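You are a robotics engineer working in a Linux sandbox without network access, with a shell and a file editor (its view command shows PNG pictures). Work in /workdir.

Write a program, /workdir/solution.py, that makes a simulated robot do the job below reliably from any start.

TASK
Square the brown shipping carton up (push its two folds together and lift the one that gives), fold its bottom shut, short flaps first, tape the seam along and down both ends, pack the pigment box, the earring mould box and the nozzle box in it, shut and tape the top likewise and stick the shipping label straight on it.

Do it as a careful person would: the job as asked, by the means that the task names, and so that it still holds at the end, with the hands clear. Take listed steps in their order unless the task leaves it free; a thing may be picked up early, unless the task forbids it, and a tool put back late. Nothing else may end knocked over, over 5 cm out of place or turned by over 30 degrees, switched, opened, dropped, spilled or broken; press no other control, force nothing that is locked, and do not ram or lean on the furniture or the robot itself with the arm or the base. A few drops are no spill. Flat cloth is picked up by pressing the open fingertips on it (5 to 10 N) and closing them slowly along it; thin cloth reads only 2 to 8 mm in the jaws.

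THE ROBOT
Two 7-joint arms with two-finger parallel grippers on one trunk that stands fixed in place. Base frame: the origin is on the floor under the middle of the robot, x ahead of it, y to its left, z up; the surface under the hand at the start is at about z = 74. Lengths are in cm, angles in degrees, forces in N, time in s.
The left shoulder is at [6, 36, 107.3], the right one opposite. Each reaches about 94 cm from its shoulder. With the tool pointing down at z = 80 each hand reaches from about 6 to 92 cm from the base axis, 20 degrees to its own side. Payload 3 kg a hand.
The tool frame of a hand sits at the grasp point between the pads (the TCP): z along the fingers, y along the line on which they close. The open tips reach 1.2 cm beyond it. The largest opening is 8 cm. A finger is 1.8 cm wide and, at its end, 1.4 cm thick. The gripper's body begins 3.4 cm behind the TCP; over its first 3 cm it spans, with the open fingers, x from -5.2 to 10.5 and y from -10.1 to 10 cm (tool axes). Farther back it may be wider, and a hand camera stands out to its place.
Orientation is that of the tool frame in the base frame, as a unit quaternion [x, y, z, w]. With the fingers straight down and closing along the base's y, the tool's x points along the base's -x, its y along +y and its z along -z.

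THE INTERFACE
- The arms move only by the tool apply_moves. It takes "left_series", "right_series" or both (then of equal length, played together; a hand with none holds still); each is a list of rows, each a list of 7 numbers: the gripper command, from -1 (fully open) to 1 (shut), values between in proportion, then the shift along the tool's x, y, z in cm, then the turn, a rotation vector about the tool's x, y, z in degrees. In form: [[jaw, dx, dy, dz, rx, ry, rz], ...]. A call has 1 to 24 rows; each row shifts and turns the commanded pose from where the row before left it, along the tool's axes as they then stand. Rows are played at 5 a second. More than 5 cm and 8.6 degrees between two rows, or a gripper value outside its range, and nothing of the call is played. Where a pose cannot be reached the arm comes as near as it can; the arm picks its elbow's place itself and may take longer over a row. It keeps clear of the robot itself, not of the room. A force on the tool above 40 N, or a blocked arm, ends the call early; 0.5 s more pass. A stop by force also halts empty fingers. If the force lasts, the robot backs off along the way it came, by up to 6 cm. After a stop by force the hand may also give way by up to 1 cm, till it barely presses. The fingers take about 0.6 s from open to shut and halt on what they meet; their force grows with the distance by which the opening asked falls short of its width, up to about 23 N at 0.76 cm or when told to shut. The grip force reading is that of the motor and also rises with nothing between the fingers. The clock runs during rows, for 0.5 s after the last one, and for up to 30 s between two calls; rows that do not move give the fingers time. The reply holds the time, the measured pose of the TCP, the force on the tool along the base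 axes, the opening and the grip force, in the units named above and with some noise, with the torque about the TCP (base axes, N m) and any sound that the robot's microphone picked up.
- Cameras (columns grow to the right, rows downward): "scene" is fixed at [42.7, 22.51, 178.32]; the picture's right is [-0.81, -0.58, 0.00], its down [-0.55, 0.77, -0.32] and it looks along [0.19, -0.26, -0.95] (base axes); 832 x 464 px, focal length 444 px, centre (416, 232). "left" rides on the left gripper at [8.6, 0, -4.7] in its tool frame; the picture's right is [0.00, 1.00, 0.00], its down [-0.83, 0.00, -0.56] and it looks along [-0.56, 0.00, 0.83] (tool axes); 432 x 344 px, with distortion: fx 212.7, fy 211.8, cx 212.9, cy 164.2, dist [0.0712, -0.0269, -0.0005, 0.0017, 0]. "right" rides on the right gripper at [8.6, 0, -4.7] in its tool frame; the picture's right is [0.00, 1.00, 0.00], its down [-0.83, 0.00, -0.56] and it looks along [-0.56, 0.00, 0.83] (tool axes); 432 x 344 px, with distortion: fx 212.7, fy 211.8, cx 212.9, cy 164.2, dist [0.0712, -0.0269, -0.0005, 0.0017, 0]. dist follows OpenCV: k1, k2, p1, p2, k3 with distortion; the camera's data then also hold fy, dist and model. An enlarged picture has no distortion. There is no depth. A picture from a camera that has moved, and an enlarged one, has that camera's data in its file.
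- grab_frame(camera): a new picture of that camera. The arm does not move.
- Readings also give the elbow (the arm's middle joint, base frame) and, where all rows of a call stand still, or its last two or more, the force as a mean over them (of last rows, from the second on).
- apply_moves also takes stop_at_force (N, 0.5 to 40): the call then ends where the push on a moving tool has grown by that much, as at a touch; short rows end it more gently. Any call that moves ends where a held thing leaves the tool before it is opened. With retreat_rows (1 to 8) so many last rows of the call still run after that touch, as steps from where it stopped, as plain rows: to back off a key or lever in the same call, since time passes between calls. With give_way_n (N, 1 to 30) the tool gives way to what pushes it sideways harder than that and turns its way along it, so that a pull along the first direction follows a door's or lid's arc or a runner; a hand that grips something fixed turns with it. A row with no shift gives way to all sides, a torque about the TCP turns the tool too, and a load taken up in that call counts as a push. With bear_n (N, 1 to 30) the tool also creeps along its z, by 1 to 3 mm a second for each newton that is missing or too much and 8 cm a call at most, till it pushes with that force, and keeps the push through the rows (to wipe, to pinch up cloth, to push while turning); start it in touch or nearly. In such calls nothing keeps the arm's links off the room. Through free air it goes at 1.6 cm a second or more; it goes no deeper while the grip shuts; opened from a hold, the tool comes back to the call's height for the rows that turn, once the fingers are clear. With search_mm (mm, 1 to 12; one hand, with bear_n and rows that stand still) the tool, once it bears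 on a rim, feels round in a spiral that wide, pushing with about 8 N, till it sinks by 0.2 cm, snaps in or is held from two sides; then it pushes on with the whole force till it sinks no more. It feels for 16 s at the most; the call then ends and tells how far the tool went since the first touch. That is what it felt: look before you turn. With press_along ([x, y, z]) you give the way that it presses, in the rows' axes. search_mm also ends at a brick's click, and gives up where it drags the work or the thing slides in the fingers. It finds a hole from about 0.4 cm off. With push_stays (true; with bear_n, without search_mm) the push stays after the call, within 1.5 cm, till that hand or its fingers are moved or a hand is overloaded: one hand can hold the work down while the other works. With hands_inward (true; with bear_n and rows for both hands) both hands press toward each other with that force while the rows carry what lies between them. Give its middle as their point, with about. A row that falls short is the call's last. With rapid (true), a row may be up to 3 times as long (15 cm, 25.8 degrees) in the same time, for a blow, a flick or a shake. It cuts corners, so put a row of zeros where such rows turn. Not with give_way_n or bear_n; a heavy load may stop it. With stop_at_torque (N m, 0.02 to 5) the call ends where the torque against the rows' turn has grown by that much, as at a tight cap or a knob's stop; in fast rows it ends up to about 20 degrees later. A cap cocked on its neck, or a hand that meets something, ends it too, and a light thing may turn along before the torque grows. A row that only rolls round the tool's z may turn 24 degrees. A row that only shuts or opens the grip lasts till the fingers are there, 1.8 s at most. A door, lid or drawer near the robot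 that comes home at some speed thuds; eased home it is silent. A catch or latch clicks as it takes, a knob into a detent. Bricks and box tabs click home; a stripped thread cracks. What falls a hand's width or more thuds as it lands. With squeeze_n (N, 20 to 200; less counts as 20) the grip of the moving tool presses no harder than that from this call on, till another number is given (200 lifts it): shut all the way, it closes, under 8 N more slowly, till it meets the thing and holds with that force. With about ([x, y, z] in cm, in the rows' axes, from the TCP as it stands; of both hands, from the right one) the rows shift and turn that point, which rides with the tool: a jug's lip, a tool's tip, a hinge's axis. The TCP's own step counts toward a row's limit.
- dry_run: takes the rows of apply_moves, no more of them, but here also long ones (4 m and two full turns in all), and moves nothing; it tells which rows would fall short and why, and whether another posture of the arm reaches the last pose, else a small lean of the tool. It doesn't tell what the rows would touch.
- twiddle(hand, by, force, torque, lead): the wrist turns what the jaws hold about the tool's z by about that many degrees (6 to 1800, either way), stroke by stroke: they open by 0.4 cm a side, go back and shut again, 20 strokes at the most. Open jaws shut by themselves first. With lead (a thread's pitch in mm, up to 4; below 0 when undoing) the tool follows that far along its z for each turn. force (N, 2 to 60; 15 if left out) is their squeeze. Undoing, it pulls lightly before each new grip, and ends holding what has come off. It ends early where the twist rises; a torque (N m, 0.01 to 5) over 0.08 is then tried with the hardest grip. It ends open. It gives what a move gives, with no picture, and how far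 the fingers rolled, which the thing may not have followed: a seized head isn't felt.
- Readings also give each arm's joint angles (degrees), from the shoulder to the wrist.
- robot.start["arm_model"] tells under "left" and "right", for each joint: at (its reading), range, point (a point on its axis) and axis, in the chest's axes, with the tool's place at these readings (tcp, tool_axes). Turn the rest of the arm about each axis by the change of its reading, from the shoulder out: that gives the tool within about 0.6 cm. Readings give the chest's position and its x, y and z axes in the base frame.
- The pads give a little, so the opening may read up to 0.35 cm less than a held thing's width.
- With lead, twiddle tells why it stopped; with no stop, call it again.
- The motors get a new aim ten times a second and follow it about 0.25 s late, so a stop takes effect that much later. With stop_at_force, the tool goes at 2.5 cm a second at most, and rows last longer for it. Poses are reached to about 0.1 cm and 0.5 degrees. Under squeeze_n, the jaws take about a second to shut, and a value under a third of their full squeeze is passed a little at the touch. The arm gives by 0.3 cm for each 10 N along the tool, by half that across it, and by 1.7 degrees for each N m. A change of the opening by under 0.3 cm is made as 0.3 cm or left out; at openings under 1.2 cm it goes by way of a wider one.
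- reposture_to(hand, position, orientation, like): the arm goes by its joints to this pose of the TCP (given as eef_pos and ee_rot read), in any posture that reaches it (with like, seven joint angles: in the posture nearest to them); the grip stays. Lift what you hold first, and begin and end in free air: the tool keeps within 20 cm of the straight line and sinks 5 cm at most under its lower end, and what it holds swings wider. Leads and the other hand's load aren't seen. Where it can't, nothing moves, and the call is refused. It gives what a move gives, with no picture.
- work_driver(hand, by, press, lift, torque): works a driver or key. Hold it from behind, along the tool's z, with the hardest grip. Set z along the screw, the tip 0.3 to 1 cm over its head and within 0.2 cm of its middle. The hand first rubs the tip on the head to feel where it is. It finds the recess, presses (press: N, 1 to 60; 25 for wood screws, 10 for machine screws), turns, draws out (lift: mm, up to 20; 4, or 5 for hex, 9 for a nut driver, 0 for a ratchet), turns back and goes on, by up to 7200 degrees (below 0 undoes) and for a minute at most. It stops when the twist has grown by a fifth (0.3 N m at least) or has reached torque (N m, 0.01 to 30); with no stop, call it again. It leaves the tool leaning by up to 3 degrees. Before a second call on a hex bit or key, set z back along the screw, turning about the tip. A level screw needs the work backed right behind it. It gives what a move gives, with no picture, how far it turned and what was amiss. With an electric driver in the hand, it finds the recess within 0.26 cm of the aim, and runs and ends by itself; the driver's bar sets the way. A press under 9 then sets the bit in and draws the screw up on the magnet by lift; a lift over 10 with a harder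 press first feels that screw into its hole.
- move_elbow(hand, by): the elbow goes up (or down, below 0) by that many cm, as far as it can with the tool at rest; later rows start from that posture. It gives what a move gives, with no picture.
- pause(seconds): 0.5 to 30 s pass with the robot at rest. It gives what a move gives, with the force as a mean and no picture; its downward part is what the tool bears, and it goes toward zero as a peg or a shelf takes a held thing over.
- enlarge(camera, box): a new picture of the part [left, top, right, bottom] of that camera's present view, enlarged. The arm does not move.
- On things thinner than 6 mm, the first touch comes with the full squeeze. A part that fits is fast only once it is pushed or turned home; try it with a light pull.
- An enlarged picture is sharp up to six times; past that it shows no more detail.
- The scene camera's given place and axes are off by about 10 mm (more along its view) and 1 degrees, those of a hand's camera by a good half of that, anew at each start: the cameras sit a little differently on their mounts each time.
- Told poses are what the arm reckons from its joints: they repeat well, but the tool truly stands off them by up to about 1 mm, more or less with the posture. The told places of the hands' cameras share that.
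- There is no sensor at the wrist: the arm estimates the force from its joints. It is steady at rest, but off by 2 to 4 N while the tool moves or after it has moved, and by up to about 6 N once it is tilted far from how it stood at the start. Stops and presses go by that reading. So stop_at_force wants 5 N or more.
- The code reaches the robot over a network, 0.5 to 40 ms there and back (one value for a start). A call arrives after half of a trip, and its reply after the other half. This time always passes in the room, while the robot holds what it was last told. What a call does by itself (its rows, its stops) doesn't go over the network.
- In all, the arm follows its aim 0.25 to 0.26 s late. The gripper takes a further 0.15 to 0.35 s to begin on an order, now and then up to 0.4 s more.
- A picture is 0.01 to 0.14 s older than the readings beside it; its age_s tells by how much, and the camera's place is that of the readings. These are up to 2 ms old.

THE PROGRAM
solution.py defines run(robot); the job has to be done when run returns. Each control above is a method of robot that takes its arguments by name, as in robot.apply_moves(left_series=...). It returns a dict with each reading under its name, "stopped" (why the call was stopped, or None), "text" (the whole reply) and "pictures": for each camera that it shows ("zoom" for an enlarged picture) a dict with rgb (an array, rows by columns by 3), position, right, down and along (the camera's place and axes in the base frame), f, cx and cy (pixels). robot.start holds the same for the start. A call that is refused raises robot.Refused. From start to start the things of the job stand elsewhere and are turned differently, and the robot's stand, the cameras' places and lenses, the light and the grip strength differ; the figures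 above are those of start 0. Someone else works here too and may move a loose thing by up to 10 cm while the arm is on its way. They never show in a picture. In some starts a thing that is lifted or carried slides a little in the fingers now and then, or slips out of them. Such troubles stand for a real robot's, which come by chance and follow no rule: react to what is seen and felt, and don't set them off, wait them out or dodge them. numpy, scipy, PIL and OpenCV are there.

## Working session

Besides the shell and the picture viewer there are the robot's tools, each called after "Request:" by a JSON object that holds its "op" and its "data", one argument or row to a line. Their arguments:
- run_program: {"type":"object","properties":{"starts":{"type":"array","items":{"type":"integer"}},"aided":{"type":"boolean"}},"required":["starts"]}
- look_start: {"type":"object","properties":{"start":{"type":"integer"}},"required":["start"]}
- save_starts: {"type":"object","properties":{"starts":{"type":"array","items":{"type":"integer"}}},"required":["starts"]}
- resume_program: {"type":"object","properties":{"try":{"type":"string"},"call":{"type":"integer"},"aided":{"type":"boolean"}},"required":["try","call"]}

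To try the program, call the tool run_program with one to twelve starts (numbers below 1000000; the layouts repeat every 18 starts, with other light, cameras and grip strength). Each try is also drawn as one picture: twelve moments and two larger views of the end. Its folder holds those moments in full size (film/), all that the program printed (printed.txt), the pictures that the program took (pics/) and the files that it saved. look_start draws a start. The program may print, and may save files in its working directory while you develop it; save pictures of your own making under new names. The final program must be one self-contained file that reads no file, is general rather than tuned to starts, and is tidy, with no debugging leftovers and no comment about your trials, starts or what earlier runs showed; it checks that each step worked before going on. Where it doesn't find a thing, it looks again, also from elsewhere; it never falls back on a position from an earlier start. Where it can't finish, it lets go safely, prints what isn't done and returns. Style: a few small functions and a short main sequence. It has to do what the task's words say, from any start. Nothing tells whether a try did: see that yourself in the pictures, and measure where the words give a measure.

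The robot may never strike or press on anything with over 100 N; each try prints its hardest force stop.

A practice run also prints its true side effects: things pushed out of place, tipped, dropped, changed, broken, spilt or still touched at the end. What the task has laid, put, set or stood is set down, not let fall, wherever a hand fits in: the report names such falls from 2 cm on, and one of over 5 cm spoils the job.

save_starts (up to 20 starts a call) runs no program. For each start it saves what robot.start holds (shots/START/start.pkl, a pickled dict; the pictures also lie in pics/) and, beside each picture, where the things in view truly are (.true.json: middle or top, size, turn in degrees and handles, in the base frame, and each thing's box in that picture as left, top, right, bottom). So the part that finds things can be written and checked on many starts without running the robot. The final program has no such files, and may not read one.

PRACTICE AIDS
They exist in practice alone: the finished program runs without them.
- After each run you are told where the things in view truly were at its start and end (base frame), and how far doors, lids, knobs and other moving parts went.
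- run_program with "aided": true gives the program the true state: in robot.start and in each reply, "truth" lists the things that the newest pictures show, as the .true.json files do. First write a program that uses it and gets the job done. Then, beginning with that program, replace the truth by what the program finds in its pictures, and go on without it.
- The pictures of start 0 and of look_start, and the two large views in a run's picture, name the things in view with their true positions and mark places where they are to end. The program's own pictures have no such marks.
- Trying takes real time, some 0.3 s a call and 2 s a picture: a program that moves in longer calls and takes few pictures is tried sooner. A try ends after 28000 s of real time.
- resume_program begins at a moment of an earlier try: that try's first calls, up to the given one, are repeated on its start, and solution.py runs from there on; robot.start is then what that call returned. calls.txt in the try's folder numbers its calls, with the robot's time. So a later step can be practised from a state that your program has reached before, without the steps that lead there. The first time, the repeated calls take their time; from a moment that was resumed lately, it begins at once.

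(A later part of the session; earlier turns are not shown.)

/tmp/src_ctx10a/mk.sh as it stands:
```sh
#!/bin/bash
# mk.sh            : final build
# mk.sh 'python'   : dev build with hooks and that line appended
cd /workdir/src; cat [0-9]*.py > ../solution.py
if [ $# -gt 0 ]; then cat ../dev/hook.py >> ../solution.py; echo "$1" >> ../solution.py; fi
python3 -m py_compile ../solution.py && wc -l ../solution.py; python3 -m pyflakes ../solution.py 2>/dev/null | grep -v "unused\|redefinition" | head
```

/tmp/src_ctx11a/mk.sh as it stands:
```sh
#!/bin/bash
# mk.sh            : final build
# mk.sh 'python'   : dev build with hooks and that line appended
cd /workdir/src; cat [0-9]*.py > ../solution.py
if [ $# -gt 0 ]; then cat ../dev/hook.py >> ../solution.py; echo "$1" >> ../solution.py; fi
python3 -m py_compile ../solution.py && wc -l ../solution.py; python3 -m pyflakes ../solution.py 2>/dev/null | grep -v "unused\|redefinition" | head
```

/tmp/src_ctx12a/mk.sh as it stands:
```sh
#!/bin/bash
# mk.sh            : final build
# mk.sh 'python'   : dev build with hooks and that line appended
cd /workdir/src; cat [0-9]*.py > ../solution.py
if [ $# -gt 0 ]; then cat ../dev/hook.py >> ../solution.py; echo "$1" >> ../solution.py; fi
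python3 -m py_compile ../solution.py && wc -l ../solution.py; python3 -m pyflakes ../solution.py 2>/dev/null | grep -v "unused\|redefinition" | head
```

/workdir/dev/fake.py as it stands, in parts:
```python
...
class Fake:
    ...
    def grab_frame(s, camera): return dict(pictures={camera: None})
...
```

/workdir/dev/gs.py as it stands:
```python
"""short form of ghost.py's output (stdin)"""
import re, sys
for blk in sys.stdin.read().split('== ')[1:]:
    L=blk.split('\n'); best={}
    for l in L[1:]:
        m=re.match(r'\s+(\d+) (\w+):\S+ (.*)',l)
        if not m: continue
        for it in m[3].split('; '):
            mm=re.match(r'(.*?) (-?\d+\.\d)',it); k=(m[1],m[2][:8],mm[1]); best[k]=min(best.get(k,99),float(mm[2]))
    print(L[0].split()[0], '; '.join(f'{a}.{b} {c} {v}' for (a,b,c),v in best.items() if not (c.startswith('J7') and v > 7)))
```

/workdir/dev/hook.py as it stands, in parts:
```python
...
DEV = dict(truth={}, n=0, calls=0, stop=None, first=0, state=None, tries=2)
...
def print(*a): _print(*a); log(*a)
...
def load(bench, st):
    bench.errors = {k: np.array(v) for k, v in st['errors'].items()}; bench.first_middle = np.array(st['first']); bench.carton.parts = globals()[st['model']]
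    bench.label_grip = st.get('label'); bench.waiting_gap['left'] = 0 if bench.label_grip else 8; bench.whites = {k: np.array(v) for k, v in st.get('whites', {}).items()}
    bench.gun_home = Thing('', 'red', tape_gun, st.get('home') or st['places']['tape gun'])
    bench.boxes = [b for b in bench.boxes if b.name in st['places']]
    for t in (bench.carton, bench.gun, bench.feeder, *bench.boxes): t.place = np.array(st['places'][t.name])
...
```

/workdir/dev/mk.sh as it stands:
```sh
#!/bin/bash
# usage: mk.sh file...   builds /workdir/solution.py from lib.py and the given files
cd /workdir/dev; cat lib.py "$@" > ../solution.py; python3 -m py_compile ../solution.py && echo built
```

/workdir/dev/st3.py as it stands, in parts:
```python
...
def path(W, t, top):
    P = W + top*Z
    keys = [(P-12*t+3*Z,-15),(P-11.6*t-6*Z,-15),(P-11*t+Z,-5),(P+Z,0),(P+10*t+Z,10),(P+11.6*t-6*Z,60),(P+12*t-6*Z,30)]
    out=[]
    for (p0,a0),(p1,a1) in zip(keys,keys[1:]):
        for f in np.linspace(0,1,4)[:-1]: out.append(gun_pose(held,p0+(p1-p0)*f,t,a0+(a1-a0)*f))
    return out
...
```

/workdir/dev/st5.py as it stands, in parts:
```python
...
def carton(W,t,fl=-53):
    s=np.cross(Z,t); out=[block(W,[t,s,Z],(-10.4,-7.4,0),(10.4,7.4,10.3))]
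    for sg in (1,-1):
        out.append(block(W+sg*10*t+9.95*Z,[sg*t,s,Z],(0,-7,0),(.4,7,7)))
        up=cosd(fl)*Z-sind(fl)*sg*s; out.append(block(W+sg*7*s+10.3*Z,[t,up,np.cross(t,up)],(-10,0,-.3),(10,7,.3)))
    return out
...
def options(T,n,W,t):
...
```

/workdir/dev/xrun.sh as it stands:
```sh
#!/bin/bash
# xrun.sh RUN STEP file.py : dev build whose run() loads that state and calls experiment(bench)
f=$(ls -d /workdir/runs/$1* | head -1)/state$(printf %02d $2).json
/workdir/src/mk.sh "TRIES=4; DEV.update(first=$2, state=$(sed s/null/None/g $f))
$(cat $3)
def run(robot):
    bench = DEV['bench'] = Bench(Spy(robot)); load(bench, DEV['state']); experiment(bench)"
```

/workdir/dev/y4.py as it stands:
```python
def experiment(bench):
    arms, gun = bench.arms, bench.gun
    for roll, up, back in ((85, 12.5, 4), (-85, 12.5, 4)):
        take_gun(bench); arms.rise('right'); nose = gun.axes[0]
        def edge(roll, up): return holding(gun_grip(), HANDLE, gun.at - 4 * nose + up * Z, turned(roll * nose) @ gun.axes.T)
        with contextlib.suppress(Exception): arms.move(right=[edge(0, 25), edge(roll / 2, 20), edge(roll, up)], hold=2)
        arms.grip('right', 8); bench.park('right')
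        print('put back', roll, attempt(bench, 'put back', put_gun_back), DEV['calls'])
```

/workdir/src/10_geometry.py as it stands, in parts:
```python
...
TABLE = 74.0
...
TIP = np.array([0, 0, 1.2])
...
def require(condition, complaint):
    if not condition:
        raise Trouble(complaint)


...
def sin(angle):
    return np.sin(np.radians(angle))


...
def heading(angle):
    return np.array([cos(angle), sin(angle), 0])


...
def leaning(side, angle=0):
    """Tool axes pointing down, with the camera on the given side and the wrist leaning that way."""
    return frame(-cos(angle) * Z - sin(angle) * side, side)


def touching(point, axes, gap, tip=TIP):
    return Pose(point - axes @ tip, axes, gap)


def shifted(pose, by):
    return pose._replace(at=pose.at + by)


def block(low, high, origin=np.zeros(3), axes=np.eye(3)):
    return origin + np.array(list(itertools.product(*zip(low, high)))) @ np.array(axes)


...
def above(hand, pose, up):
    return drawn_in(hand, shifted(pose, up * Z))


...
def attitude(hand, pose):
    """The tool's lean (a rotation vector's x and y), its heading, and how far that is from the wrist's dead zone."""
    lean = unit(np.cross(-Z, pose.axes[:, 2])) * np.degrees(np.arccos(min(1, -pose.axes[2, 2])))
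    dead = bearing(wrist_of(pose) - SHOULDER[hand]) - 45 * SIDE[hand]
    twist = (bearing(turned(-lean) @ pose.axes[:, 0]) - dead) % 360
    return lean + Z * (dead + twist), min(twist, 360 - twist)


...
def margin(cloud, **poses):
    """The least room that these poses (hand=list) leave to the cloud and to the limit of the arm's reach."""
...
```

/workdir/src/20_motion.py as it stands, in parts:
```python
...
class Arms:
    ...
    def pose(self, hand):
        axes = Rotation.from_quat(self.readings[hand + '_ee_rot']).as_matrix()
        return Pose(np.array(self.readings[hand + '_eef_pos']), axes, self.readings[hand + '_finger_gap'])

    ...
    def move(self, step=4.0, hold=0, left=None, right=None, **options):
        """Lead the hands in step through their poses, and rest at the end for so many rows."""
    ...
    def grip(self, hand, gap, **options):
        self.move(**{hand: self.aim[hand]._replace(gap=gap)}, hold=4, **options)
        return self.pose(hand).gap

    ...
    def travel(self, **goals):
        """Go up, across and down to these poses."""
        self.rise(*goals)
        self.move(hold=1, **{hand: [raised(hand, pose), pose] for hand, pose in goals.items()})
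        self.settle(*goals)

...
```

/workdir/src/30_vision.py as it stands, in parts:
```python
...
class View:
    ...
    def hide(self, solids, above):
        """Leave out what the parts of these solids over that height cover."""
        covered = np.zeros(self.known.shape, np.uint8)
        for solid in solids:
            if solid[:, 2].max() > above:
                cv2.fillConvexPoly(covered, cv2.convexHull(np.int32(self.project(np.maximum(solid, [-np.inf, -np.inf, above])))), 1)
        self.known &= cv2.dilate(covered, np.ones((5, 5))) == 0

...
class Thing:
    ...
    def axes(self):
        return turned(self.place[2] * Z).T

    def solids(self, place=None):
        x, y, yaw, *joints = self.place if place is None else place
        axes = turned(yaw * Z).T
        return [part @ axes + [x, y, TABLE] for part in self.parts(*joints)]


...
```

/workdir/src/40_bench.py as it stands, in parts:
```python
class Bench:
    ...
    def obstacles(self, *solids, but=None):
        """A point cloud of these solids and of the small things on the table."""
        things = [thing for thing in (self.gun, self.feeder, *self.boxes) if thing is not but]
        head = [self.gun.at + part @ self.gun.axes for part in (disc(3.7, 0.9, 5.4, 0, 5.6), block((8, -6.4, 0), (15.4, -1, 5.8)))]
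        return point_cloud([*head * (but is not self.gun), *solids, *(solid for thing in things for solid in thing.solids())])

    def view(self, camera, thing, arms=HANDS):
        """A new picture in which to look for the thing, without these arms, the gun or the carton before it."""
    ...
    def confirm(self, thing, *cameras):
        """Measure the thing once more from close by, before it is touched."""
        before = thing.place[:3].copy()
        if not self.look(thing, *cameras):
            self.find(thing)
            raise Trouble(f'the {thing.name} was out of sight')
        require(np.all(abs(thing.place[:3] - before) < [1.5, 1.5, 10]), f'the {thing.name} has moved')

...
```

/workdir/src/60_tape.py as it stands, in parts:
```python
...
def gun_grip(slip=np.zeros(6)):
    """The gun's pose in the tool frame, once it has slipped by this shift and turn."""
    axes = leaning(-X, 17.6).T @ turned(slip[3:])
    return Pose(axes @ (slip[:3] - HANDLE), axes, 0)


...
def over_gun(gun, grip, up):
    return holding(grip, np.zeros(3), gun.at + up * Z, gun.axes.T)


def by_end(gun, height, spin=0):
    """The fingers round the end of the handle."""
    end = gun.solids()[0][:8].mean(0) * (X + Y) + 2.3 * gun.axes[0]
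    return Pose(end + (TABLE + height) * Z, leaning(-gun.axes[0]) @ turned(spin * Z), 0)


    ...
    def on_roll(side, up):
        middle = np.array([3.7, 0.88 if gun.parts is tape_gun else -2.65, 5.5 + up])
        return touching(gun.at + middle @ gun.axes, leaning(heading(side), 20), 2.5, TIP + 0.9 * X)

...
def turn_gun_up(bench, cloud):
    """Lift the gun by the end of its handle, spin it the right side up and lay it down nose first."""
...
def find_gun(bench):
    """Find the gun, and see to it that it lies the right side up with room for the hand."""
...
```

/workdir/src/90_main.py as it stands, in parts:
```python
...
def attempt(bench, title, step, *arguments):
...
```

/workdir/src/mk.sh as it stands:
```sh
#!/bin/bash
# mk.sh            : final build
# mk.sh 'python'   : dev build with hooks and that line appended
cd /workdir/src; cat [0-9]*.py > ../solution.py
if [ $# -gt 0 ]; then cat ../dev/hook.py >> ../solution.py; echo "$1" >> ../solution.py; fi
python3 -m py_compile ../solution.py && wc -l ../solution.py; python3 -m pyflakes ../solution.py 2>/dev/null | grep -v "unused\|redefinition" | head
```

View /workdir/runs/106_start15/L045.jpg

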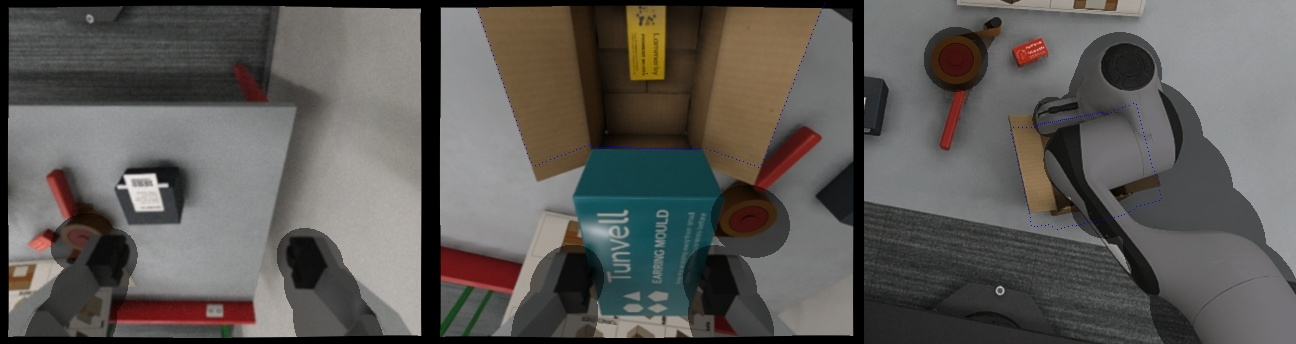

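```bash
cd /workdir && python3 - <<'E'
import sys; sys.path.insert(0,'dev'); from ed import sub
sub('20', '''    def contorted(self, hand):''', '''    def holds(self, hand):
        return self.aim[hand].gap == 0 and self.pose(hand).gap > 1.2

    def contorted(self, hand):''')
sub('40', '''        """A new picture in which to look for the thing, without these arms, the gun or the carton before it."""
        reply = self.robot.grab_frame(camera=camera)
        hidden = [] if thing is self.gun else [([self.gun.solids()[1].mean(0)], [6.5])]
''', '''        """A new picture in which to look for the thing, without these arms or whatever else is before it."""
        reply = self.robot.grab_frame(camera=camera)
        hidden = [] if thing is self.gun else [([self.gun.solids()[1].mean(0)], [6.5])]
        covers = self.carton.solids() if thing in self.boxes else []
''')
sub('40', '''            if camera != hand:
''', '''            if self.arms.holds(hand):
                covers.append(block((-5, -2.6, 0), (5, 2.6, 4), pose.at, pose.axes.T))
            if camera != hand:
''')
sub('40', '''        if thing in self.boxes:
            view.hide(self.carton.solids(), TABLE + 4.5)
''', '''        view.hide(covers, TABLE + 4.5)
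''')
sub('90', "        if pose.gap == 0 and arms.pose(hand).gap > 1.2:", "        if arms.holds(hand):")
sub('60', "require(arms.pose('right').gap > 1.2, 'the gun has dropped')", "require(arms.holds('right'), 'the gun has dropped')")
E
grep -n "gap > \|grip(.*) >" src/*.py; sed -n '/== 12/,/== 14/p' runs/106_start14/log.txt | cut -c1-170; sed -n '/== 14/,/== 15/p' runs/106_start15/log.txt | cut -c1-170
```

```text
src/20_motion.py:28:        return self.aim[hand].gap == 0 and self.pose(hand).gap > 1.2
src/60_tape.py:88:    require(arms.grip('right', 0, squeeze_n=200) > 1.2, 'the gun is not in the fingers')
src/60_tape.py:122:    require(arms.grip('right', 0, squeeze_n=200) > 1.2, 'the gun is not in the fingers')
src/60_tape.py:197:        if arms.pose('right').gap > gap + 0.045:
src/70_pack.py:62:    require(bench.arms.grip(hand, 0, squeeze_n=20) > 2, f'the {box.name} is not in the fingers')
== 12 pack the pigment box call 278 t 462
  inside pigment scene 0.0
  L35 pigment q0.86 [ 83 -34  44] err [ 0.17 -0.08 -0.89] 
  L36 pigment q1.00 [ 83 -34  45] err [-0.    0.04  0.34] 
   . 287 reach_for:1236 r[-2 -1  9]
   . 288 grip:268 r[-2  2  9]
Trying to pack the pigment box: the pigment box is not in the fingers
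  L37 carton q0.93 [ 59 -19  22  90 -52   2 -53   1] err [0.06 0.07 0.09] BTF=-53 FTF=-53
  inside pigment scene 0.0
  L38 pigment q0.86 [ 86 -30  46] err [ 0.32 -0.06 -1.27] 
  L39 pigment q1.00 [ 85 -30  47] err [0.14 0.04 0.33] 
  L40 carton q0.77 [ 59 -19  22  92 -51   2 -52  -1] err [ 0.08  0.14 -0.07] BTF=-53 FTF=-53
   . 315 lower_into:1265 r[-1 -1 12]
  inside pigment right 44.5
  L41 carton q0.94 [ 59 -19  22  90 -52   2 -53   1] err [ 0.05 -0.   -0.2 ] BTF=-53 FTF=-53
== 13 pack the earring mould box call 325 t 540
  inside earring scene 0.0
  L42 earring q1.00 [ 78 -49 -55] err [ 0.24 -0.17 -0.27] 
  L43 earring q1.00 [ 78 -49 -55] err [ 0.1   0.09 -0.19] 
   . 337 travel:277  heard: thud stopped in row 4 (right hand): the held thing left the tool; the commanded pose is now the measured one
Trying to pack the earring mould box: a move was stopped: stopped in row 4 (right hand): the held thing left the tool; the commanded pose is now the measured one
  L44 carton q0.94 [ 59 -19  22  90 -52   2 -54   1] err [ 0.06 -0.02 -0.17] BTF=-53 FTF=-53
  inside earring scene 0.0
  L45 earring q0.94 [ 73 -43 -58] err [ 0.24 -0.25  0.74] 
  L46 earring q1.00 [ 72 -42 -59] err [0.04 0.05 0.01] 
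  L47 carton q0.82 [ 59 -19  22  90 -46   0 -54   1] err [-0.06 -0.15 -0.22] BTF=-53 FTF=-53
   . 363 lower_into:1265 r[ 2  2 14]
  inside earring right 26.4
  L48 carton q0.94 [ 59 -19  22  90 -52   0 -54   2] err [-0.02 -0.03 -0.23] BTF=-53 FTF=-53
== 14 pack the nozzle box call 373 t 616
== 14 pack the nozzle box call 360 t 588
  inside nozzle  scene 0.0
  L47 nozzle  q0.88 [ 75   4 -57] err [ 0.29 -0.22  0.44] 
  L48 nozzle  q0.90 [ 75   4 -57] err [ 0.16  0.05 -0.38] 
   . 371 rise:272  heard: thud stopped in row 5 (left hand): the held thing left the tool; the commanded pose is now the measured one
Trying to pack the nozzle box: a move was stopped: stopped in row 5 (left hand): the held thing left the tool; the commanded pose is now the measured one
   . 372 put_down:1404  stopped in row 19 (left hand): the force on the tool changed by as much as was asked; the commanded pose now lies on the row's line, as far along 
  L49 carton q0.95 [ 52 -10  21  90 -53   3 -51  -1] err [ 0.    0.02 -0.77] BTF=-53 FTF=-53
  inside nozzle  scene 0.0
  L50 nozzle  q0.88 [ 75   4 -59] err [ 0.24 -0.25 -1.09] 
  L51 nozzle  q0.97 [ 75   5 -59] err [ 0.11  0.04 -0.65] 
   . 394 rise:272  stopped in row 5 (left hand): the held thing left the tool; the commanded pose is now the measured one
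Trying to pack the nozzle box: a move was stopped: stopped in row 5 (left hand): the held thing left the tool; the commanded pose is now the measured one
  L52 carton q0.94 [ 52 -10  21  90 -53   3 -51  -1] err [ 0.01  0.02 -0.76] BTF=-53 FTF=-53
  inside nozzle  scene 0.0
  L53 nozzle  q0.88 [ 76   5 -41] err [ 0.39 -0.17  4.  ] 
  L54 nozzle  q0.83 [ 76   5 -46] err [ 0.14  0.03 -0.7 ] 
  L55 carton q0.80 [ 52 -10  21  92 -53  -6 -49  -1] err [-0.1  -0.08 -1.2 ] BTF=-53 FTF=-53
   . 421 lower_into:1265 l[1 2 7]
  inside nozzle  left 40.8
  L56 carton q0.94 [ 52 -10  21  90 -53   3 -51  -1] err [-0.02  0.04 -0.76] BTF=-53 FTF=-53
== 15 bring the carton back call 431 t 706
```

```bash
cd /workdir && python3 - <<'E'
import sys; sys.path.insert(0,'dev'); from ed import sub
sub('90', "        if arms.holds(hand):", "        if arms.holds(hand) and arms.grip(hand, 0) > 1.2:")
E
dev/xrun.sh 091_start17 1 dev/y4.py
```

```text
1605 ../solution.py
```

Request:
{"op": "resume_program", "data": {
  "try": "091_start17",
  "call": 33,
  "aided": true
}}

```text
start 17: the program crashed; ended at 210 s after 91 calls; force stops 0; side effects: none; picture: runs/108_start17/film.png
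truly, at the start (base frame, cm): brown shipping carton middle [44.0, 2.7, 74.2], turned -83.0 degrees; pigment box middle [69.3, -3.6, 75.7], turned -138.0 degrees; brown shipping carton inside top [39.6, 2.1, 81.3], turned -83.0 degrees; earring mould box middle [67.7, -19.6, 75.5], turned 143.0 degrees; nozzle box middle [64.1, 10.1, 75.4], turned 170.0 degrees; shipping label middle [48.6, 42.5, 81.5], turned -94.0 degrees; brown shipping carton back top flap middle [54.3, -10.2, 75.1], turned to 0.0 degrees (shut 90.0, open 0.0); label feeder middle [52.1, 42.3, 77.7], turned -94.0 degrees; red tape gun middle [59.4, 26.0, 76.9], turned -5.0 degrees; brown shipping carton back wall middle [45.7, -11.2, 75.1], turned to 178.0 degrees (shut 90.0, open 0.0); leaflet middle [88.5, -3.3, 87.3], turned -85.0 degrees; brown shipping carton front top flap middle [52.6, 3.7, 74.2], turned to 0.0 degrees (shut 90.0, open 0.0); brown shipping carton back bottom flap middle [37.1, -12.3, 75.1], turned to 0.0 degrees (shut 90.0, open 0.0); brown shipping carton left top flap middle [51.8, 6.7, 74.8], turned to 0.0 degrees (shut 90.0, open 0.0); brown shipping carton left wall middle [43.6, 5.7, 74.8], turned to 2.0 degrees (shut 90.0, open 0.0); brown shipping carton left bottom flap middle [35.5, 4.7, 74.8], turned to 0.0 degrees (shut 90.0, open 0.0)
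truly, at the end (base frame, cm): brown shipping carton middle [44.0, 2.7, 74.2], turned -83.0 degrees; pigment box middle [69.3, -3.6, 75.7], turned -138.0 degrees; brown shipping carton inside top [39.6, 2.1, 81.3], turned -83.0 degrees; earring mould box middle [67.7, -19.6, 75.5], turned 143.0 degrees; nozzle box middle [64.1, 10.1, 75.4], turned 170.0 degrees; shipping label middle [48.6, 42.5, 81.5], turned -94.0 degrees; red tape gun middle [61.7, 33.3, 76.9], turned 4.0 degrees; label feeder middle [52.1, 42.3, 77.7], turned -94.0 degrees; brown shipping carton left top flap middle [51.8, 6.7, 74.8], turned to 0.0 degrees (shut 90.0, open 0.0); brown shipping carton front top flap middle [52.6, 3.7, 74.2], turned to 0.0 degrees (shut 90.0, open 0.0); brown shipping carton left wall middle [43.6, 5.7, 74.8], turned to 2.0 degrees (shut 90.0, open 0.0); brown shipping carton left bottom flap middle [35.5, 4.7, 74.8], turned to 0.0 degrees (shut 90.0, open 0.0); brown shipping carton front bottom flap middle [35.4, 1.6, 74.2], turned to 0.0 degrees (shut 90.0, open 0.0); leaflet middle [88.5, -3.3, 87.3], turned -85.0 degrees; brown shipping carton back top flap middle [54.3, -10.2, 75.1], turned to 0.0 degrees (shut 90.0, open 0.0)
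truly, parts that move: brown shipping carton back top flap turns from 90 (shut) to 0 (open) degrees: 0 at the start, 0 to 0 on the way, 0 at the end; brown shipping carton back wall turns from 90 (shut) to 0 (open) degrees: 178 at the start, 178 to 178 on the way, 178 at the end; brown shipping carton front top flap turns from 90 (shut) to 0 (open) degrees: 0 at the start, 0 to 0 on the way, 0 at the end; brown shipping carton back bottom flap turns from 90 (shut) to 0 (open) degrees: 0 at the start, 0 to 0 on the way, 0 at the end; brown shipping carton left top flap turns from 90 (shut) to 0 (open) degrees: 0 at the start, 0 to 0 on the way, 0 at the end; brown shipping carton left wall turns from 90 (shut) to 0 (open) degrees: 2 at the start, 2 to 2 on the way, 2 at the end; brown shipping carton left bottom flap turns from 90 (shut) to 0 (open) degrees: 0 at the start, 0 to 0 on the way, 0 at the end; brown shipping carton front bottom flap turns from 90 (shut) to 0 (open) degrees: 0 at the start, 0 to 0 on the way, 0 at the end
Trying to put back: a hand could not get where it had to
Trying to put back: a hand could not get where it had to
Trying to put back: a hand could not get where it had to
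Trying to put back: a hand could not get where it had to
put back 85 False 119
Traceback (most recent call last):
  File "solution.py", line 1605, in run
    bench = DEV['bench'] = Bench(Spy(robot)); load(bench, DEV['state']); experiment(bench)
                                                                         ~~~~~~~~~~^^^^^^^
  File "solution.py", line 1599, in experiment
    take_gun(bench); arms.rise('right'); nose = gun.axes[0]
    ~~~~~~~~^^^^^^^
  File "solution.py", line 1103, in take_gun
    find_gun(bench)
    ~~~~~~~~^^^^^^^
  File "solution.py", line 1093, in find_gun
    draw_gun_clear(bench, cloud)
    ~~~~~~~~~~~~~~^^^^^^^^^^^^^^
  File "solution.py", line 1062, in draw_gun_clear
    arms.move(2, right=on_roll(side, 1))
    ~~~~~~~~~^^^^^^^^^^^^^^^^^^^^^^^^^^^
  File "solution.py", line 249, in move
    played = self.play({hand: path[:24] for hand, path in paths.items()}, options)
  File "solution.py", line 267, in play
    require(max(misses, default=0) < 0.95, 'a hand could not get where it had to')
    ~~~~~~~^^^^^^^^^^^^^^^^^^^^^^^^^^^^^^^^^^^^^^^^^^^^^^^^^^^^^^^^^^^^^^^^^^^^^^^
  File "solution.py", line 54, in require
    raise Trouble(complaint)
<run_path>.Trouble: a hand could not get where it had to
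```

```bash
cd /workdir && cut -c1-260 runs/108_start17/log.txt | head -30; grep "draw_gun" runs/108_start17/joints.txt | head -3
```

```text
  L1 tape gu q1.00 [59 26 -5] err  
  L2 tape gu q0.97 [59 26 -4] err [-0.08 -0.02  0.63] 
   . 41 rise:275 r[ 0  0 -6]
  L3 tape gu q0.67 [ 61  25 -10] err [-5.11  0.87 -0.23] 
  L4 tape gu q0.98 [62 34  4] err [-0.14  0.25  0.13] 
  L5 tape gu q0.81 [62 33  4] err [0.   0.02 0.04] 
   . 59 draw_gun_clear:1062  right hand out of reach, approached as far as the arm can: row 3 (row 3: the arm is stretched; short by 0.8 cm and 0.0 degrees)
   . 60 draw_gun_clear:1062  right hand out of reach, approached as far as the arm can: row 1 (row 1: the arm is stretched; short by 2.7 cm and 0.0 degrees)
Trying to put back: a hand could not get where it had to
  L6 carton q1.00 [ 44   3 -83   2] err [ 0.01 -0.01  0.31] BW=178
  L7 tape gu q0.98 [62 34  4] err [-0.14  0.26  0.15] 
  L8 tape gu q0.82 [62 33  4] err [0.02 0.04 0.04] 
   . 78 draw_gun_clear:1062  right hand out of reach, approached as far as the arm can: row 3 (row 3: the arm is stretched; short by 0.8 cm and 0.0 degrees)
   . 79 draw_gun_clear:1062  right hand out of reach, approached as far as the arm can: row 1 (row 1: the arm is stretched; short by 2.5 cm and 0.0 degrees)
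Trying to put back: a hand could not get where it had to
  L9 carton q1.00 [ 44   3 -83   2] err [0.01 0.   0.3 ] BW=178
  L10 tape gu q0.97 [62 34  4] err [-0.14  0.26  0.15] 
  L11 tape gu q0.82 [62 33  4] err [-0.01  0.06  0.05] 
   . 97 draw_gun_clear:1062  right hand out of reach, approached as far as the arm can: row 3 (row 3: the arm is stretched; short by 1.0 cm and 0.0 degrees)
Trying to put back: a hand could not get where it had to
  L12 carton q1.00 [ 44   3 -83   2] err [ 0.01 -0.    0.28] BW=178
  L13 tape gu q0.97 [62 34  4] err [-0.14  0.25  0.14] 
  L14 tape gu q0.83 [62 33  4] err [-0.01  0.01  0.02] 
   . 115 draw_gun_clear:1062  right hand out of reach, approached as far as the arm can: row 3 (row 3: the arm is stretched; short by 1.1 cm and 0.0 degrees)
Trying to put back: a hand could not get where it had to
put back 85 False 119
  L15 tape gu q0.97 [62 34  4] err [-0.14  0.26  0.15] 
  L16 tape gu q0.82 [62 33  4] err [-0.01  0.02 -0.01] 
   . 124 draw_gun_clear:1062  right hand out of reach, approached as far as the arm can: row 3 (row 3: the arm is stretched; short by 0.9 cm and 0.0 degrees)
59 draw_gun_clear:1062 -31 -46 0 157 0 68 -31 | 42 77 30 27 -34 59 12 |
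60 draw_gun_clear:1062 -31 -46 0 157 0 68 -31 | 42 77 30 26 -33 59 11 |
78 draw_gun_clear:1062 -31 -45 0 157 0 68 -31 | 43 78 29 24 -33 60 11 |
```

```bash
cd /workdir && python3 - <<'E'
import sys; sys.path.insert(0,'dev'); from ed import sub
sub('60', '''    def on_roll(side, up):
        middle = np.array([3.7, 0.88 if gun.parts is tape_gun else -2.65, 5.5 + up])
        return touching(gun.at + middle @ gun.axes, leaning(heading(side), 20), 2.5, TIP + 0.9 * X)
''', '''    def on_roll(lean, side, up=0):
        middle = np.array([3.7, 0.88 if gun.parts is tape_gun else -2.65, 5.5 + up + 0.9 * sin(abs(lean))])
        return touching(gun.at + middle @ gun.axes, leaning(heading(side), lean), 2.5)
''')
sub('60', '''    side = choose(range(0, 360, 15), lambda side: min(margin(cloud, right=[on_roll(side, up) for up in (0, 5, 10)]),
                                                      (attitude('right', on_roll(side, 0))[1] - 25) / 5), 4)
    arms.travel(right=above('right', on_roll(side, 0), 14))
    bench.confirm(gun, 'right')
    arms.move(2, right=on_roll(side, 1))
    arms.move(0.6, right=[on_roll(side, -0.45), *(shifted(on_roll(side, up), pull) for up in (-0.45, 2))])
''', '''    way = choose(itertools.product((20, -35, -45), range(0, 360, 15)), lambda way: access(cloud, 'right', on_roll(*way)), 3)
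    arms.travel(right=above('right', on_roll(*way), 12))
    arms.move(2, right=on_roll(*way, 1))
    arms.move(0.6, right=[on_roll(*way, -0.45), *(shifted(on_roll(*way, up), pull) for up in (-0.45, 2))])
''')
sub('60', '''    pose = over_gun(gun, gun_grip(), 0) if gun.parts is tape_gun else by_end(gun, 3.9)
    return margin(cloud, right=[shifted(pose, shift + up * Z) for up in (0, 5, 10)])
''', '''    pose = over_gun(gun, gun_grip(), 0) if gun.parts is tape_gun else by_end(gun, 3.9)
    return access(cloud, 'right', shifted(pose, shift))
''')
sub('10', '''def choose(options''', '''def access(cloud, hand, pose):
    """The least room that the hand has on its way down to the pose, that of its wrist to turn included."""
    way = [pose, *(above(hand, pose, up) for up in (4, 8, 16))]
    return min(margin(cloud, **{hand: way}), (attitude(hand, pose)[1] - 25) / 5)


def choose(options''')
sub('70', '''            room = margin(cloud, **{hand: [pose, *(above(hand, pose, up) for up in (4, 8, 16))]})
            options.append((min(free, reach, room, (attitude(hand, pose)[1] - 25) / 5), place[:3], hand, pose))
''', '''            options.append((min(free, reach, access(cloud, hand, pose)), place[:3], hand, pose))
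''')
E
dev/xrun.sh 091_start17 1 dev/y4.py
```

```text
1608 ../solution.py
```

Request:
{"op": "resume_program", "data": {
  "try": "091_start17",
  "call": 33,
  "aided": true
}}

```text
start 17: the program crashed; ended at 225 s after 100 calls; force stops 0; side effects: none; picture: runs/109_start17/film.png
truly, at the start (base frame, cm): brown shipping carton middle [44.0, 2.7, 74.2], turned -83.0 degrees; pigment box middle [69.3, -3.6, 75.7], turned -138.0 degrees; brown shipping carton inside top [39.6, 2.1, 81.3], turned -83.0 degrees; earring mould box middle [67.7, -19.6, 75.5], turned 143.0 degrees; nozzle box middle [64.1, 10.1, 75.4], turned 170.0 degrees; shipping label middle [48.6, 42.5, 81.5], turned -94.0 degrees; brown shipping carton back top flap middle [54.3, -10.2, 75.1], turned to 0.0 degrees (shut 90.0, open 0.0); label feeder middle [52.1, 42.3, 77.7], turned -94.0 degrees; red tape gun middle [59.4, 26.0, 76.9], turned -5.0 degrees; brown shipping carton back wall middle [45.7, -11.2, 75.1], turned to 178.0 degrees (shut 90.0, open 0.0); leaflet middle [88.5, -3.3, 87.3], turned -85.0 degrees; brown shipping carton front top flap middle [52.6, 3.7, 74.2], turned to 0.0 degrees (shut 90.0, open 0.0); brown shipping carton back bottom flap middle [37.1, -12.3, 75.1], turned to 0.0 degrees (shut 90.0, open 0.0); brown shipping carton left top flap middle [51.8, 6.7, 74.8], turned to 0.0 degrees (shut 90.0, open 0.0); brown shipping carton left wall middle [43.6, 5.7, 74.8], turned to 2.0 degrees (shut 90.0, open 0.0); brown shipping carton left bottom flap middle [35.5, 4.7, 74.8], turned to 0.0 degrees (shut 90.0, open 0.0)
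truly, at the end (base frame, cm): brown shipping carton middle [44.0, 2.7, 74.2], turned -83.0 degrees; pigment box middle [69.3, -3.6, 75.7], turned -138.0 degrees; brown shipping carton inside top [39.6, 2.1, 81.3], turned -83.0 degrees; earring mould box middle [67.7, -19.6, 75.5], turned 143.0 degrees; nozzle box middle [64.1, 10.1, 75.4], turned 170.0 degrees; shipping label middle [48.5, 42.5, 81.5], turned -94.0 degrees; label feeder middle [52.1, 42.3, 77.7], turned -94.0 degrees; red tape gun middle [63.0, 42.6, 80.5], turned -34.0 degrees
truly, parts that move: brown shipping carton back top flap turns from 90 (shut) to 0 (open) degrees: 0 at the start, 0 to 0 on the way, 0 at the end; brown shipping carton back wall turns from 90 (shut) to 0 (open) degrees: 178 at the start, 178 to 178 on the way, 178 at the end; brown shipping carton front top flap turns from 90 (shut) to 0 (open) degrees: 0 at the start, 0 to 0 on the way, 0 at the end; brown shipping carton back bottom flap turns from 90 (shut) to 0 (open) degrees: 0 at the start, 0 to 0 on the way, 0 at the end; brown shipping carton left top flap turns from 90 (shut) to 0 (open) degrees: 0 at the start, 0 to 0 on the way, 0 at the end; brown shipping carton left wall turns from 90 (shut) to 0 (open) degrees: 2 at the start, 2 to 2 on the way, 2 at the end; brown shipping carton left bottom flap turns from 90 (shut) to 0 (open) degrees: 0 at the start, 0 to 0 on the way, 0 at the end; brown shipping carton front bottom flap turns from 90 (shut) to 0 (open) degrees: 0 at the start, 0 to 0 on the way, 0 at the end
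Trying to put back: the tape gun is not to be seen
Trying to put back: the tape gun is not to be seen
Trying to put back: the tape gun is not to be seen
Trying to put back: the tape gun is not to be seen
put back 85 False 122
Traceback (most recent call last):
  File "solution.py", line 1608, in run
    bench = DEV['bench'] = Bench(Spy(robot)); load(bench, DEV['state']); experiment(bench)
                                                                         ~~~~~~~~~~^^^^^^^
  File "solution.py", line 1602, in experiment
    take_gun(bench); arms.rise('right'); nose = gun.axes[0]
    ~~~~~~~~^^^^^^^
  File "solution.py", line 1107, in take_gun
    find_gun(bench)
    ~~~~~~~~^^^^^^^
  File "solution.py", line 1093, in find_gun
    bench.find(gun, 42)
    ~~~~~~~~~~^^^^^^^^^
  File "solution.py", line 684, in find
    raise Trouble(f'the {thing.name} is not to be seen')
<run_path>.Trouble: the tape gun is not to be seen
```

```bash
cd /workdir && cut -c1-200 runs/109_start17/log.txt | head -12; cd runs/109_start17; python3 -c "
import cv2,numpy as np
cv2.imwrite('/tmp/a.jpg', np.vstack([np.hstack([cv2.imread('L%03d.jpg'%i)[:, :432] for i in r]) for r in ((3,4,5),(6,8,9))]))"
```

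```text
  L1 tape gu q1.00 [59 26 -5] err  
  L2 tape gu q0.97 [59 26 -4] err [-0.08 -0.04  0.61] 
   . 41 rise:281 r[ 0  0 -5]
   . 42 experiment:1604  stopped in row 12 (right hand): the held thing left the tool; the commanded pose is now the measured one
  L3 tape gu q0.46 [59 26 -4] err [ -3.68 -16.64  29.61] 
  L4 tape gu q0.26 [59 26 -4] err [ -3.68 -16.64  29.61] 
  L5 tape gu q0.27 [59 26 -4] err [ -3.68 -16.64  29.61] 
Trying to put back: the tape gun is not to be seen
  L6 carton q0.99 [ 44   3 -83   2] err [ 0.01 -0.    0.31] BW=178
  L7 tape gu q0.46 [59 26 -4] err [ -3.68 -16.64  29.61] 
  L8 tape gu q0.29 [59 26 -4] err [ -3.68 -16.64  29.61] 
  L9 tape gu q0.27 [59 26 -4] err [ -3.68 -16.64  29.61] 
```

View /tmp/a.jpg

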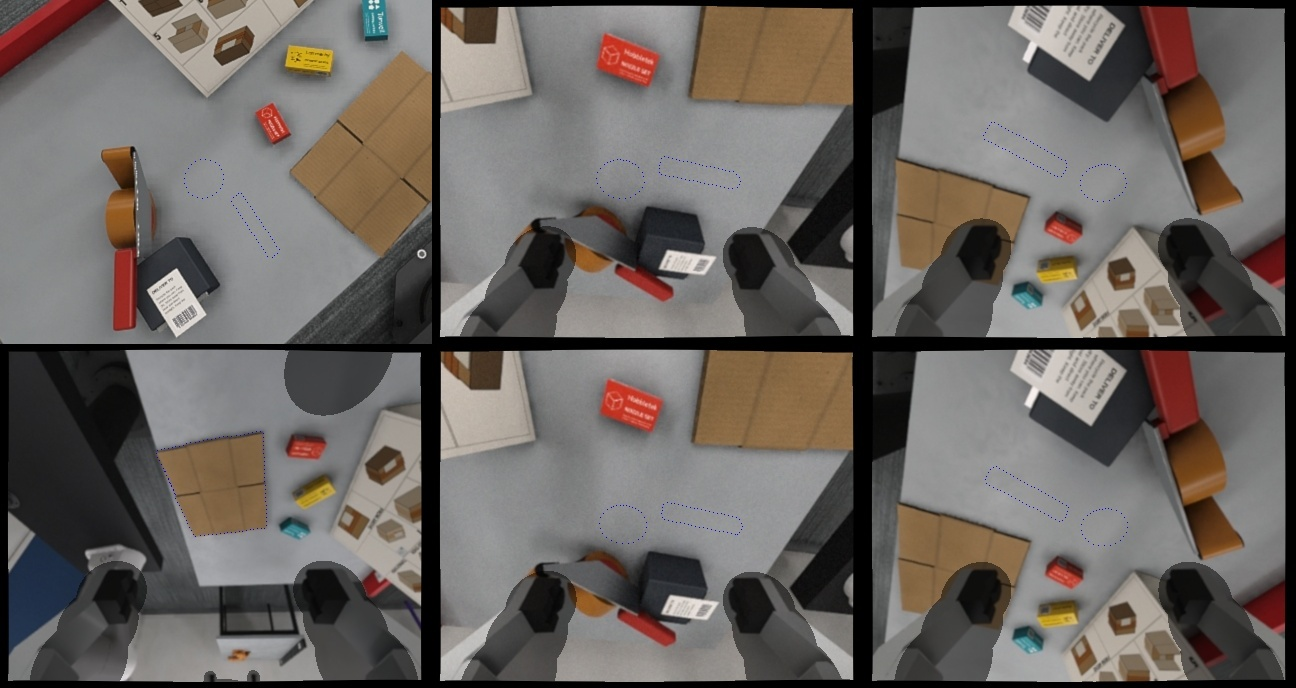

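```bash
cd /workdir && cat > dev/y5.py <<'E'
def experiment(bench):
    arms, gun = bench.arms, bench.gun
    find_gun(bench)
    turn_gun_up(bench, bench.obstacles(*bench.carton.solids(), but=gun))
    print('put back', attempt(bench, 'put back', put_gun_back), DEV['calls'])
E
for r in runs/10[146]_*; do python3 -c "
import json,os
f='$r/state10.json'
if os.path.exists(f):
    s=json.load(open(f)); print('$r', s['call'], [round(x) for x in s['home']], [round(x) for x in s['places']['carton'][:3]], [round(x) for x in s['first']])"; done; dev/xrun.sh 106_start11 10 dev/y5.py
```

```text
runs/101_start1 257 [44, 12, -4] [44, -23, 44] [38, -24, 74]
runs/101_start10 276 [57, 11, -1] [54, -26, 27] [56, -36, 74]
runs/101_start17 238 [59, 26, -4] [50, -13, 39] [45, -4, 74]
runs/101_start3 223 [69, 11, -7] [62, -20, 12] [64, -30, 74]
runs/101_start6 238 [79, 5, 4] [64, -21, 16] [66, -31, 74]
runs/101_start7 239 [60, 19, 2] [60, -16, 22] [56, -14, 74]
runs/104_start11 260 [61, 16, 9] [59, -16, 22] [56, -18, 74]
runs/104_start12 237 [60, 15, -8] [59, -17, 23] [53, -18, 74]
runs/104_start13 253 [63, 13, -3] [59, -17, 21] [57, -27, 74]
runs/104_start6 227 [80, 5, 4] [63, -20, 12] [66, -31, 74]
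runs/104_start8 239 [61, 11, 5] [57, -18, 28] [57, -20, 74]
runs/104_start9 238 [63, 15, 0] [58, -17, 23] [56, -22, 74]
runs/106_start11 241 [61, 16, 9] [59, -16, 23] [56, -18, 74]
runs/106_start14 241 [69, 7, 11] [59, -19, 23] [61, -28, 74]
runs/106_start15 237 [65, 18, -5] [55, -13, 33] [51, -10, 74]
runs/106_start9 239 [63, 15, 0] [58, -18, 26] [56, -22, 74]
1605 ../solution.py
```

Request:
{"op": "resume_program", "data": {
  "try": "106_start11",
  "call": 241,
  "aided": true
}}

```text
start 11: the program ran to its end; ended at 481 s after 29 calls; force stops 0; side effects: none; picture: runs/110_start11/film.png
truly, at the start (base frame, cm): brown shipping carton middle [57.2, -11.0, 74.2], turned -97.0 degrees; pigment box middle [76.7, -22.2, 75.7], turned -69.0 degrees; brown shipping carton inside top [52.7, -10.5, 81.3], turned -97.0 degrees; earring mould box middle [76.1, -34.2, 75.5], turned -130.0 degrees; nozzle box middle [79.0, -3.1, 75.4], turned -31.0 degrees; shipping label middle [67.0, 37.0, 81.5], turned -117.0 degrees; red tape gun middle [61.5, 15.8, 76.9], turned 8.0 degrees; label feeder middle [70.2, 35.4, 77.7], turned -117.0 degrees; brown shipping carton back bottom flap middle [46.8, -23.8, 75.1], turned to 0.0 degrees (shut 90.0, open 0.0); brown shipping carton back wall middle [55.4, -24.9, 75.1], turned to 178.0 degrees (shut 90.0, open 0.0); brown shipping carton left top flap middle [65.7, -9.1, 74.8], turned to 0.0 degrees (shut 90.0, open 0.0); brown shipping carton left wall middle [57.5, -8.1, 74.8], turned to 2.0 degrees (shut 90.0, open 0.0); brown shipping carton back top flap middle [63.9, -26.0, 75.1], turned to 0.0 degrees (shut 90.0, open 0.0); brown shipping carton left bottom flap middle [49.4, -7.0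, 74.8], turned to 0.0 degrees (shut 90.0, open 0.0); brown shipping carton front top flap middle [65.7, -12.1, 74.2], turned to 0.0 degrees (shut 90.0, open 0.0); brown shipping carton front bottom flap middle [48.6, -9.9, 74.2], turned to 0.0 degrees (shut 90.0, open 0.0)
truly, at the end (base frame, cm): brown shipping carton middle [56.2, -9.4, 86.1], turned -157.0 degrees; pigment box middle [76.7, -22.2, 75.7], turned -69.0 degrees; brown shipping carton inside top [59.0, -16.0, 90.6], turned -157.0 degrees; earring mould box middle [76.1, -34.2, 75.5], turned -130.0 degrees; nozzle box middle [79.0, -3.1, 75.4], turned -31.0 degrees; shipping label middle [67.0, 37.0, 81.5], turned -117.0 degrees; brown shipping carton right wall middle [49.6, -20.0, 86.1], turned to 89.8 degrees (shut 90.0, open 0.0); brown shipping carton right bottom flap middle [52.9, -18.6, 90.8], turned to 90.0 degrees (shut 90.0, open 0.0)
truly, parts that move: brown shipping carton back bottom flap turns from 90 (shut) to 0 (open) degrees: 0 at the start, -95.5 to 91 on the way, 90.3 at the end; brown shipping carton back wall turns from 90 (shut) to 0 (open) degrees: 178 at the start, 45 to 178 on the way, 90.2 at the end; brown shipping carton left top flap turns from 90 (shut) to 0 (open) degrees: 0 at the start, 0 to 0 on the way, 0 at the end; brown shipping carton left wall turns from 90 (shut) to 0 (open) degrees: 2 at the start, 2 to 135 on the way, 89.8 at the end; brown shipping carton back top flap turns from 90 (shut) to 0 (open) degrees: 0 at the start, 0 to 3.1 on the way, 1.3 at the end; brown shipping carton left bottom flap turns from 90 (shut) to 0 (open) degrees: 0 at the start, 0 to 111.1 on the way, 90 at the end; brown shipping carton front top flap turns from 90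 (shut) to 0 (open) degrees: 0 at the start, -1.6 to 3.1 on the way, 1.4 at the end; brown shipping carton front bottom flap turns from 90 (shut) to 0 (open) degrees: 0 at the start, -94.9 to 90.3 on the way, 90.3 at the end
put back True 270
```

```bash
cd /workdir && cut -c1-200 runs/110_start11/log.txt | head -12; dev/xrun.sh 104_start6 10 dev/y5.py
```

```text
  L1 tape gu q1.00 [61 16  9] err  
  L2 tape gu q0.98 [62 16  9] err [ 0.04  0.01 -0.24] 
  L3 tape gu q0.73 [62 15 10] err [-0.24  1.93  0.69] 
  L4 tape gu q0.69 [63 15  9] err [0.33 1.82 0.12] 
  L5 tape gu q1.00 [61 15  8] err [-0.01  0.14  0.34] 
put back True 270
1605 ../solution.py
```

Request:
{"op": "resume_program", "data": {
  "try": "104_start6",
  "call": 227,
  "aided": true
}}

```text
start 6: the program ran to its end; ended at 461 s after 29 calls; force stops 0; side effects: none; picture: runs/111_start6/film.png
truly, at the start (base frame, cm): brown shipping carton middle [67.1, -24.5, 74.2], turned -100.0 degrees; pigment box middle [92.9, -16.8, 75.7], turned 113.0 degrees; brown shipping carton inside top [62.7, -23.7, 81.3], turned -100.0 degrees; earring mould box middle [82.7, -47.7, 75.5], turned 158.0 degrees; nozzle box middle [89.2, -30.9, 75.4], turned 94.0 degrees; shipping label middle [73.4, 26.5, 81.5], turned -77.0 degrees; brown shipping carton back bottom flap middle [56.2, -36.8, 75.1], turned to 0.0 degrees (shut 90.0, open 0.0); brown shipping carton back wall middle [64.7, -38.3, 75.1], turned to 178.0 degrees (shut 90.0, open 0.0); brown shipping carton front bottom flap middle [58.6, -23.0, 74.2], turned to 0.0 degrees (shut 90.0, open 0.0); brown shipping carton left bottom flap middle [59.5, -20.1, 74.8], turned to 0.0 degrees (shut 90.0, open 0.0); brown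 shipping carton back top flap middle [73.2, -39.8, 75.1], turned to 0.0 degrees (shut 90.0, open 0.0); brown shipping carton left wall middle [67.6, -21.5, 74.8], turned to 2.0 degrees (shut 90.0, open 0.0); red tape gun middle [79.6, 5.0, 76.9], turned 4.0 degrees; brown shipping carton front top flap middle [75.6, -26.0, 74.2], turned to 0.0 degrees (shut 90.0, open 0.0); brown shipping carton left top flap middle [75.7, -23.0, 74.8], turned to 0.0 degrees (shut 90.0, open 0.0); label feeder middle [76.8, 27.3, 77.7], turned -77.0 degrees
truly, at the end (base frame, cm): brown shipping carton middle [61.8, -12.6, 86.1], turned -168.0 degrees; pigment box middle [92.9, -16.8, 75.7], turned 113.0 degrees; brown shipping carton inside top [63.3, -19.6, 90.6], turned -168.0 degrees; earring mould box middle [82.7, -47.7, 75.5], turned 158.0 degrees; nozzle box middle [89.2, -30.9, 75.4], turned 94.0 degrees; shipping label middle [73.4, 26.5, 81.5], turned -77.0 degrees; brown shipping carton right wall middle [53.4, -21.8, 86.1], turned to 89.9 degrees (shut 90.0, open 0.0); brown shipping carton right bottom flap middle [56.9, -21.0, 90.8], turned to 89.9 degrees (shut 90.0, open 0.0)
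truly, parts that move: brown shipping carton back bottom flap turns from 90 (shut) to 0 (open) degrees: 0 at the start, -95.3 to 90.9 on the way, 90.3 at the end; brown shipping carton back wall turns from 90 (shut) to 0 (open) degrees: 178 at the start, 45 to 178 on the way, 90.1 at the end; brown shipping carton front bottom flap turns from 90 (shut) to 0 (open) degrees: 0 at the start, -95.2 to 90.3 on the way, 90.3 at the end; brown shipping carton left bottom flap turns from 90 (shut) to 0 (open) degrees: 0 at the start, 0 to 109.7 on the way, 89.9 at the end; brown shipping carton back top flap turns from 90 (shut) to 0 (open) degrees: 0 at the start, 0 to 3.9 on the way, 1.4 at the end; brown shipping carton left wall turns from 90 (shut) to 0 (open) degrees: 2 at the start, 2 to 135 on the way, 89.9 at the end; brown shipping carton front top flap turns from 90 (shut) to 0 (open) degrees: 0 at the start, -1.9 to 4.1 on the way, 0.5 at the end; brown shipping carton left top flap turns from 90 (shut) to 0 (open) degrees: 0 at the start, 0 to 0 on the way, -0 at the end
put back True 256
```

```bash
cd /workdir && cut -c1-200 runs/111_start6/log.txt | head -12; src/mk.sh "TRIES=5"; (cd dev; OMP_NUM_THREADS=1 timeout 550 python3 ghost.py 0 1 16 | python3 gs.py | tail -12 | cut -c1-200)
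```

```text
  L1 tape gu q1.00 [80  5  4] err  
  L2 tape gu q0.94 [80  5  4] err [ 0.04 -0.01  0.39] 
  L3 tape gu q0.83 [81  4  5] err [0.56 1.98 0.96] 
  L4 tape gu q0.68 [81  3  4] err [0.25 1.71 0.48] 
  L5 tape gu q0.98 [79  5  4] err [0.04 0.14 0.28] 
put back True 256
1598 ../solution.pymultiprocessing.pool.RemoteTraceback: 
"""
Traceback (most recent call last):
  File "/workdir/dev/ghost.py", line 128, in one
    step(b, *args); p = b.carton.place[:3].round().astype(int).tolist()
    ~~~~^^^^^^^^^^
  File "solution", line 957, in fold_short_flap
AttributeError: 'NoneType' object has no attribute 'shows'
"""

The above exception was the direct cause of the following exception:

Traceback (most recent call last):
  File "/workdir/dev/ghost.py", line 135, in <module>
    for text in Pool(2).imap(one, [int(a) for a in sys.argv[1:]] or range(18)): print(text, flush=True)
                ~~~~~~~~~~~~^^^^^^^^^^^^^^^^^^^^^^^^^^^^^^^^^^^^^^^^^^^^^^^^^^
AttributeError: 'NoneType' object has no attribute 'shows'
```

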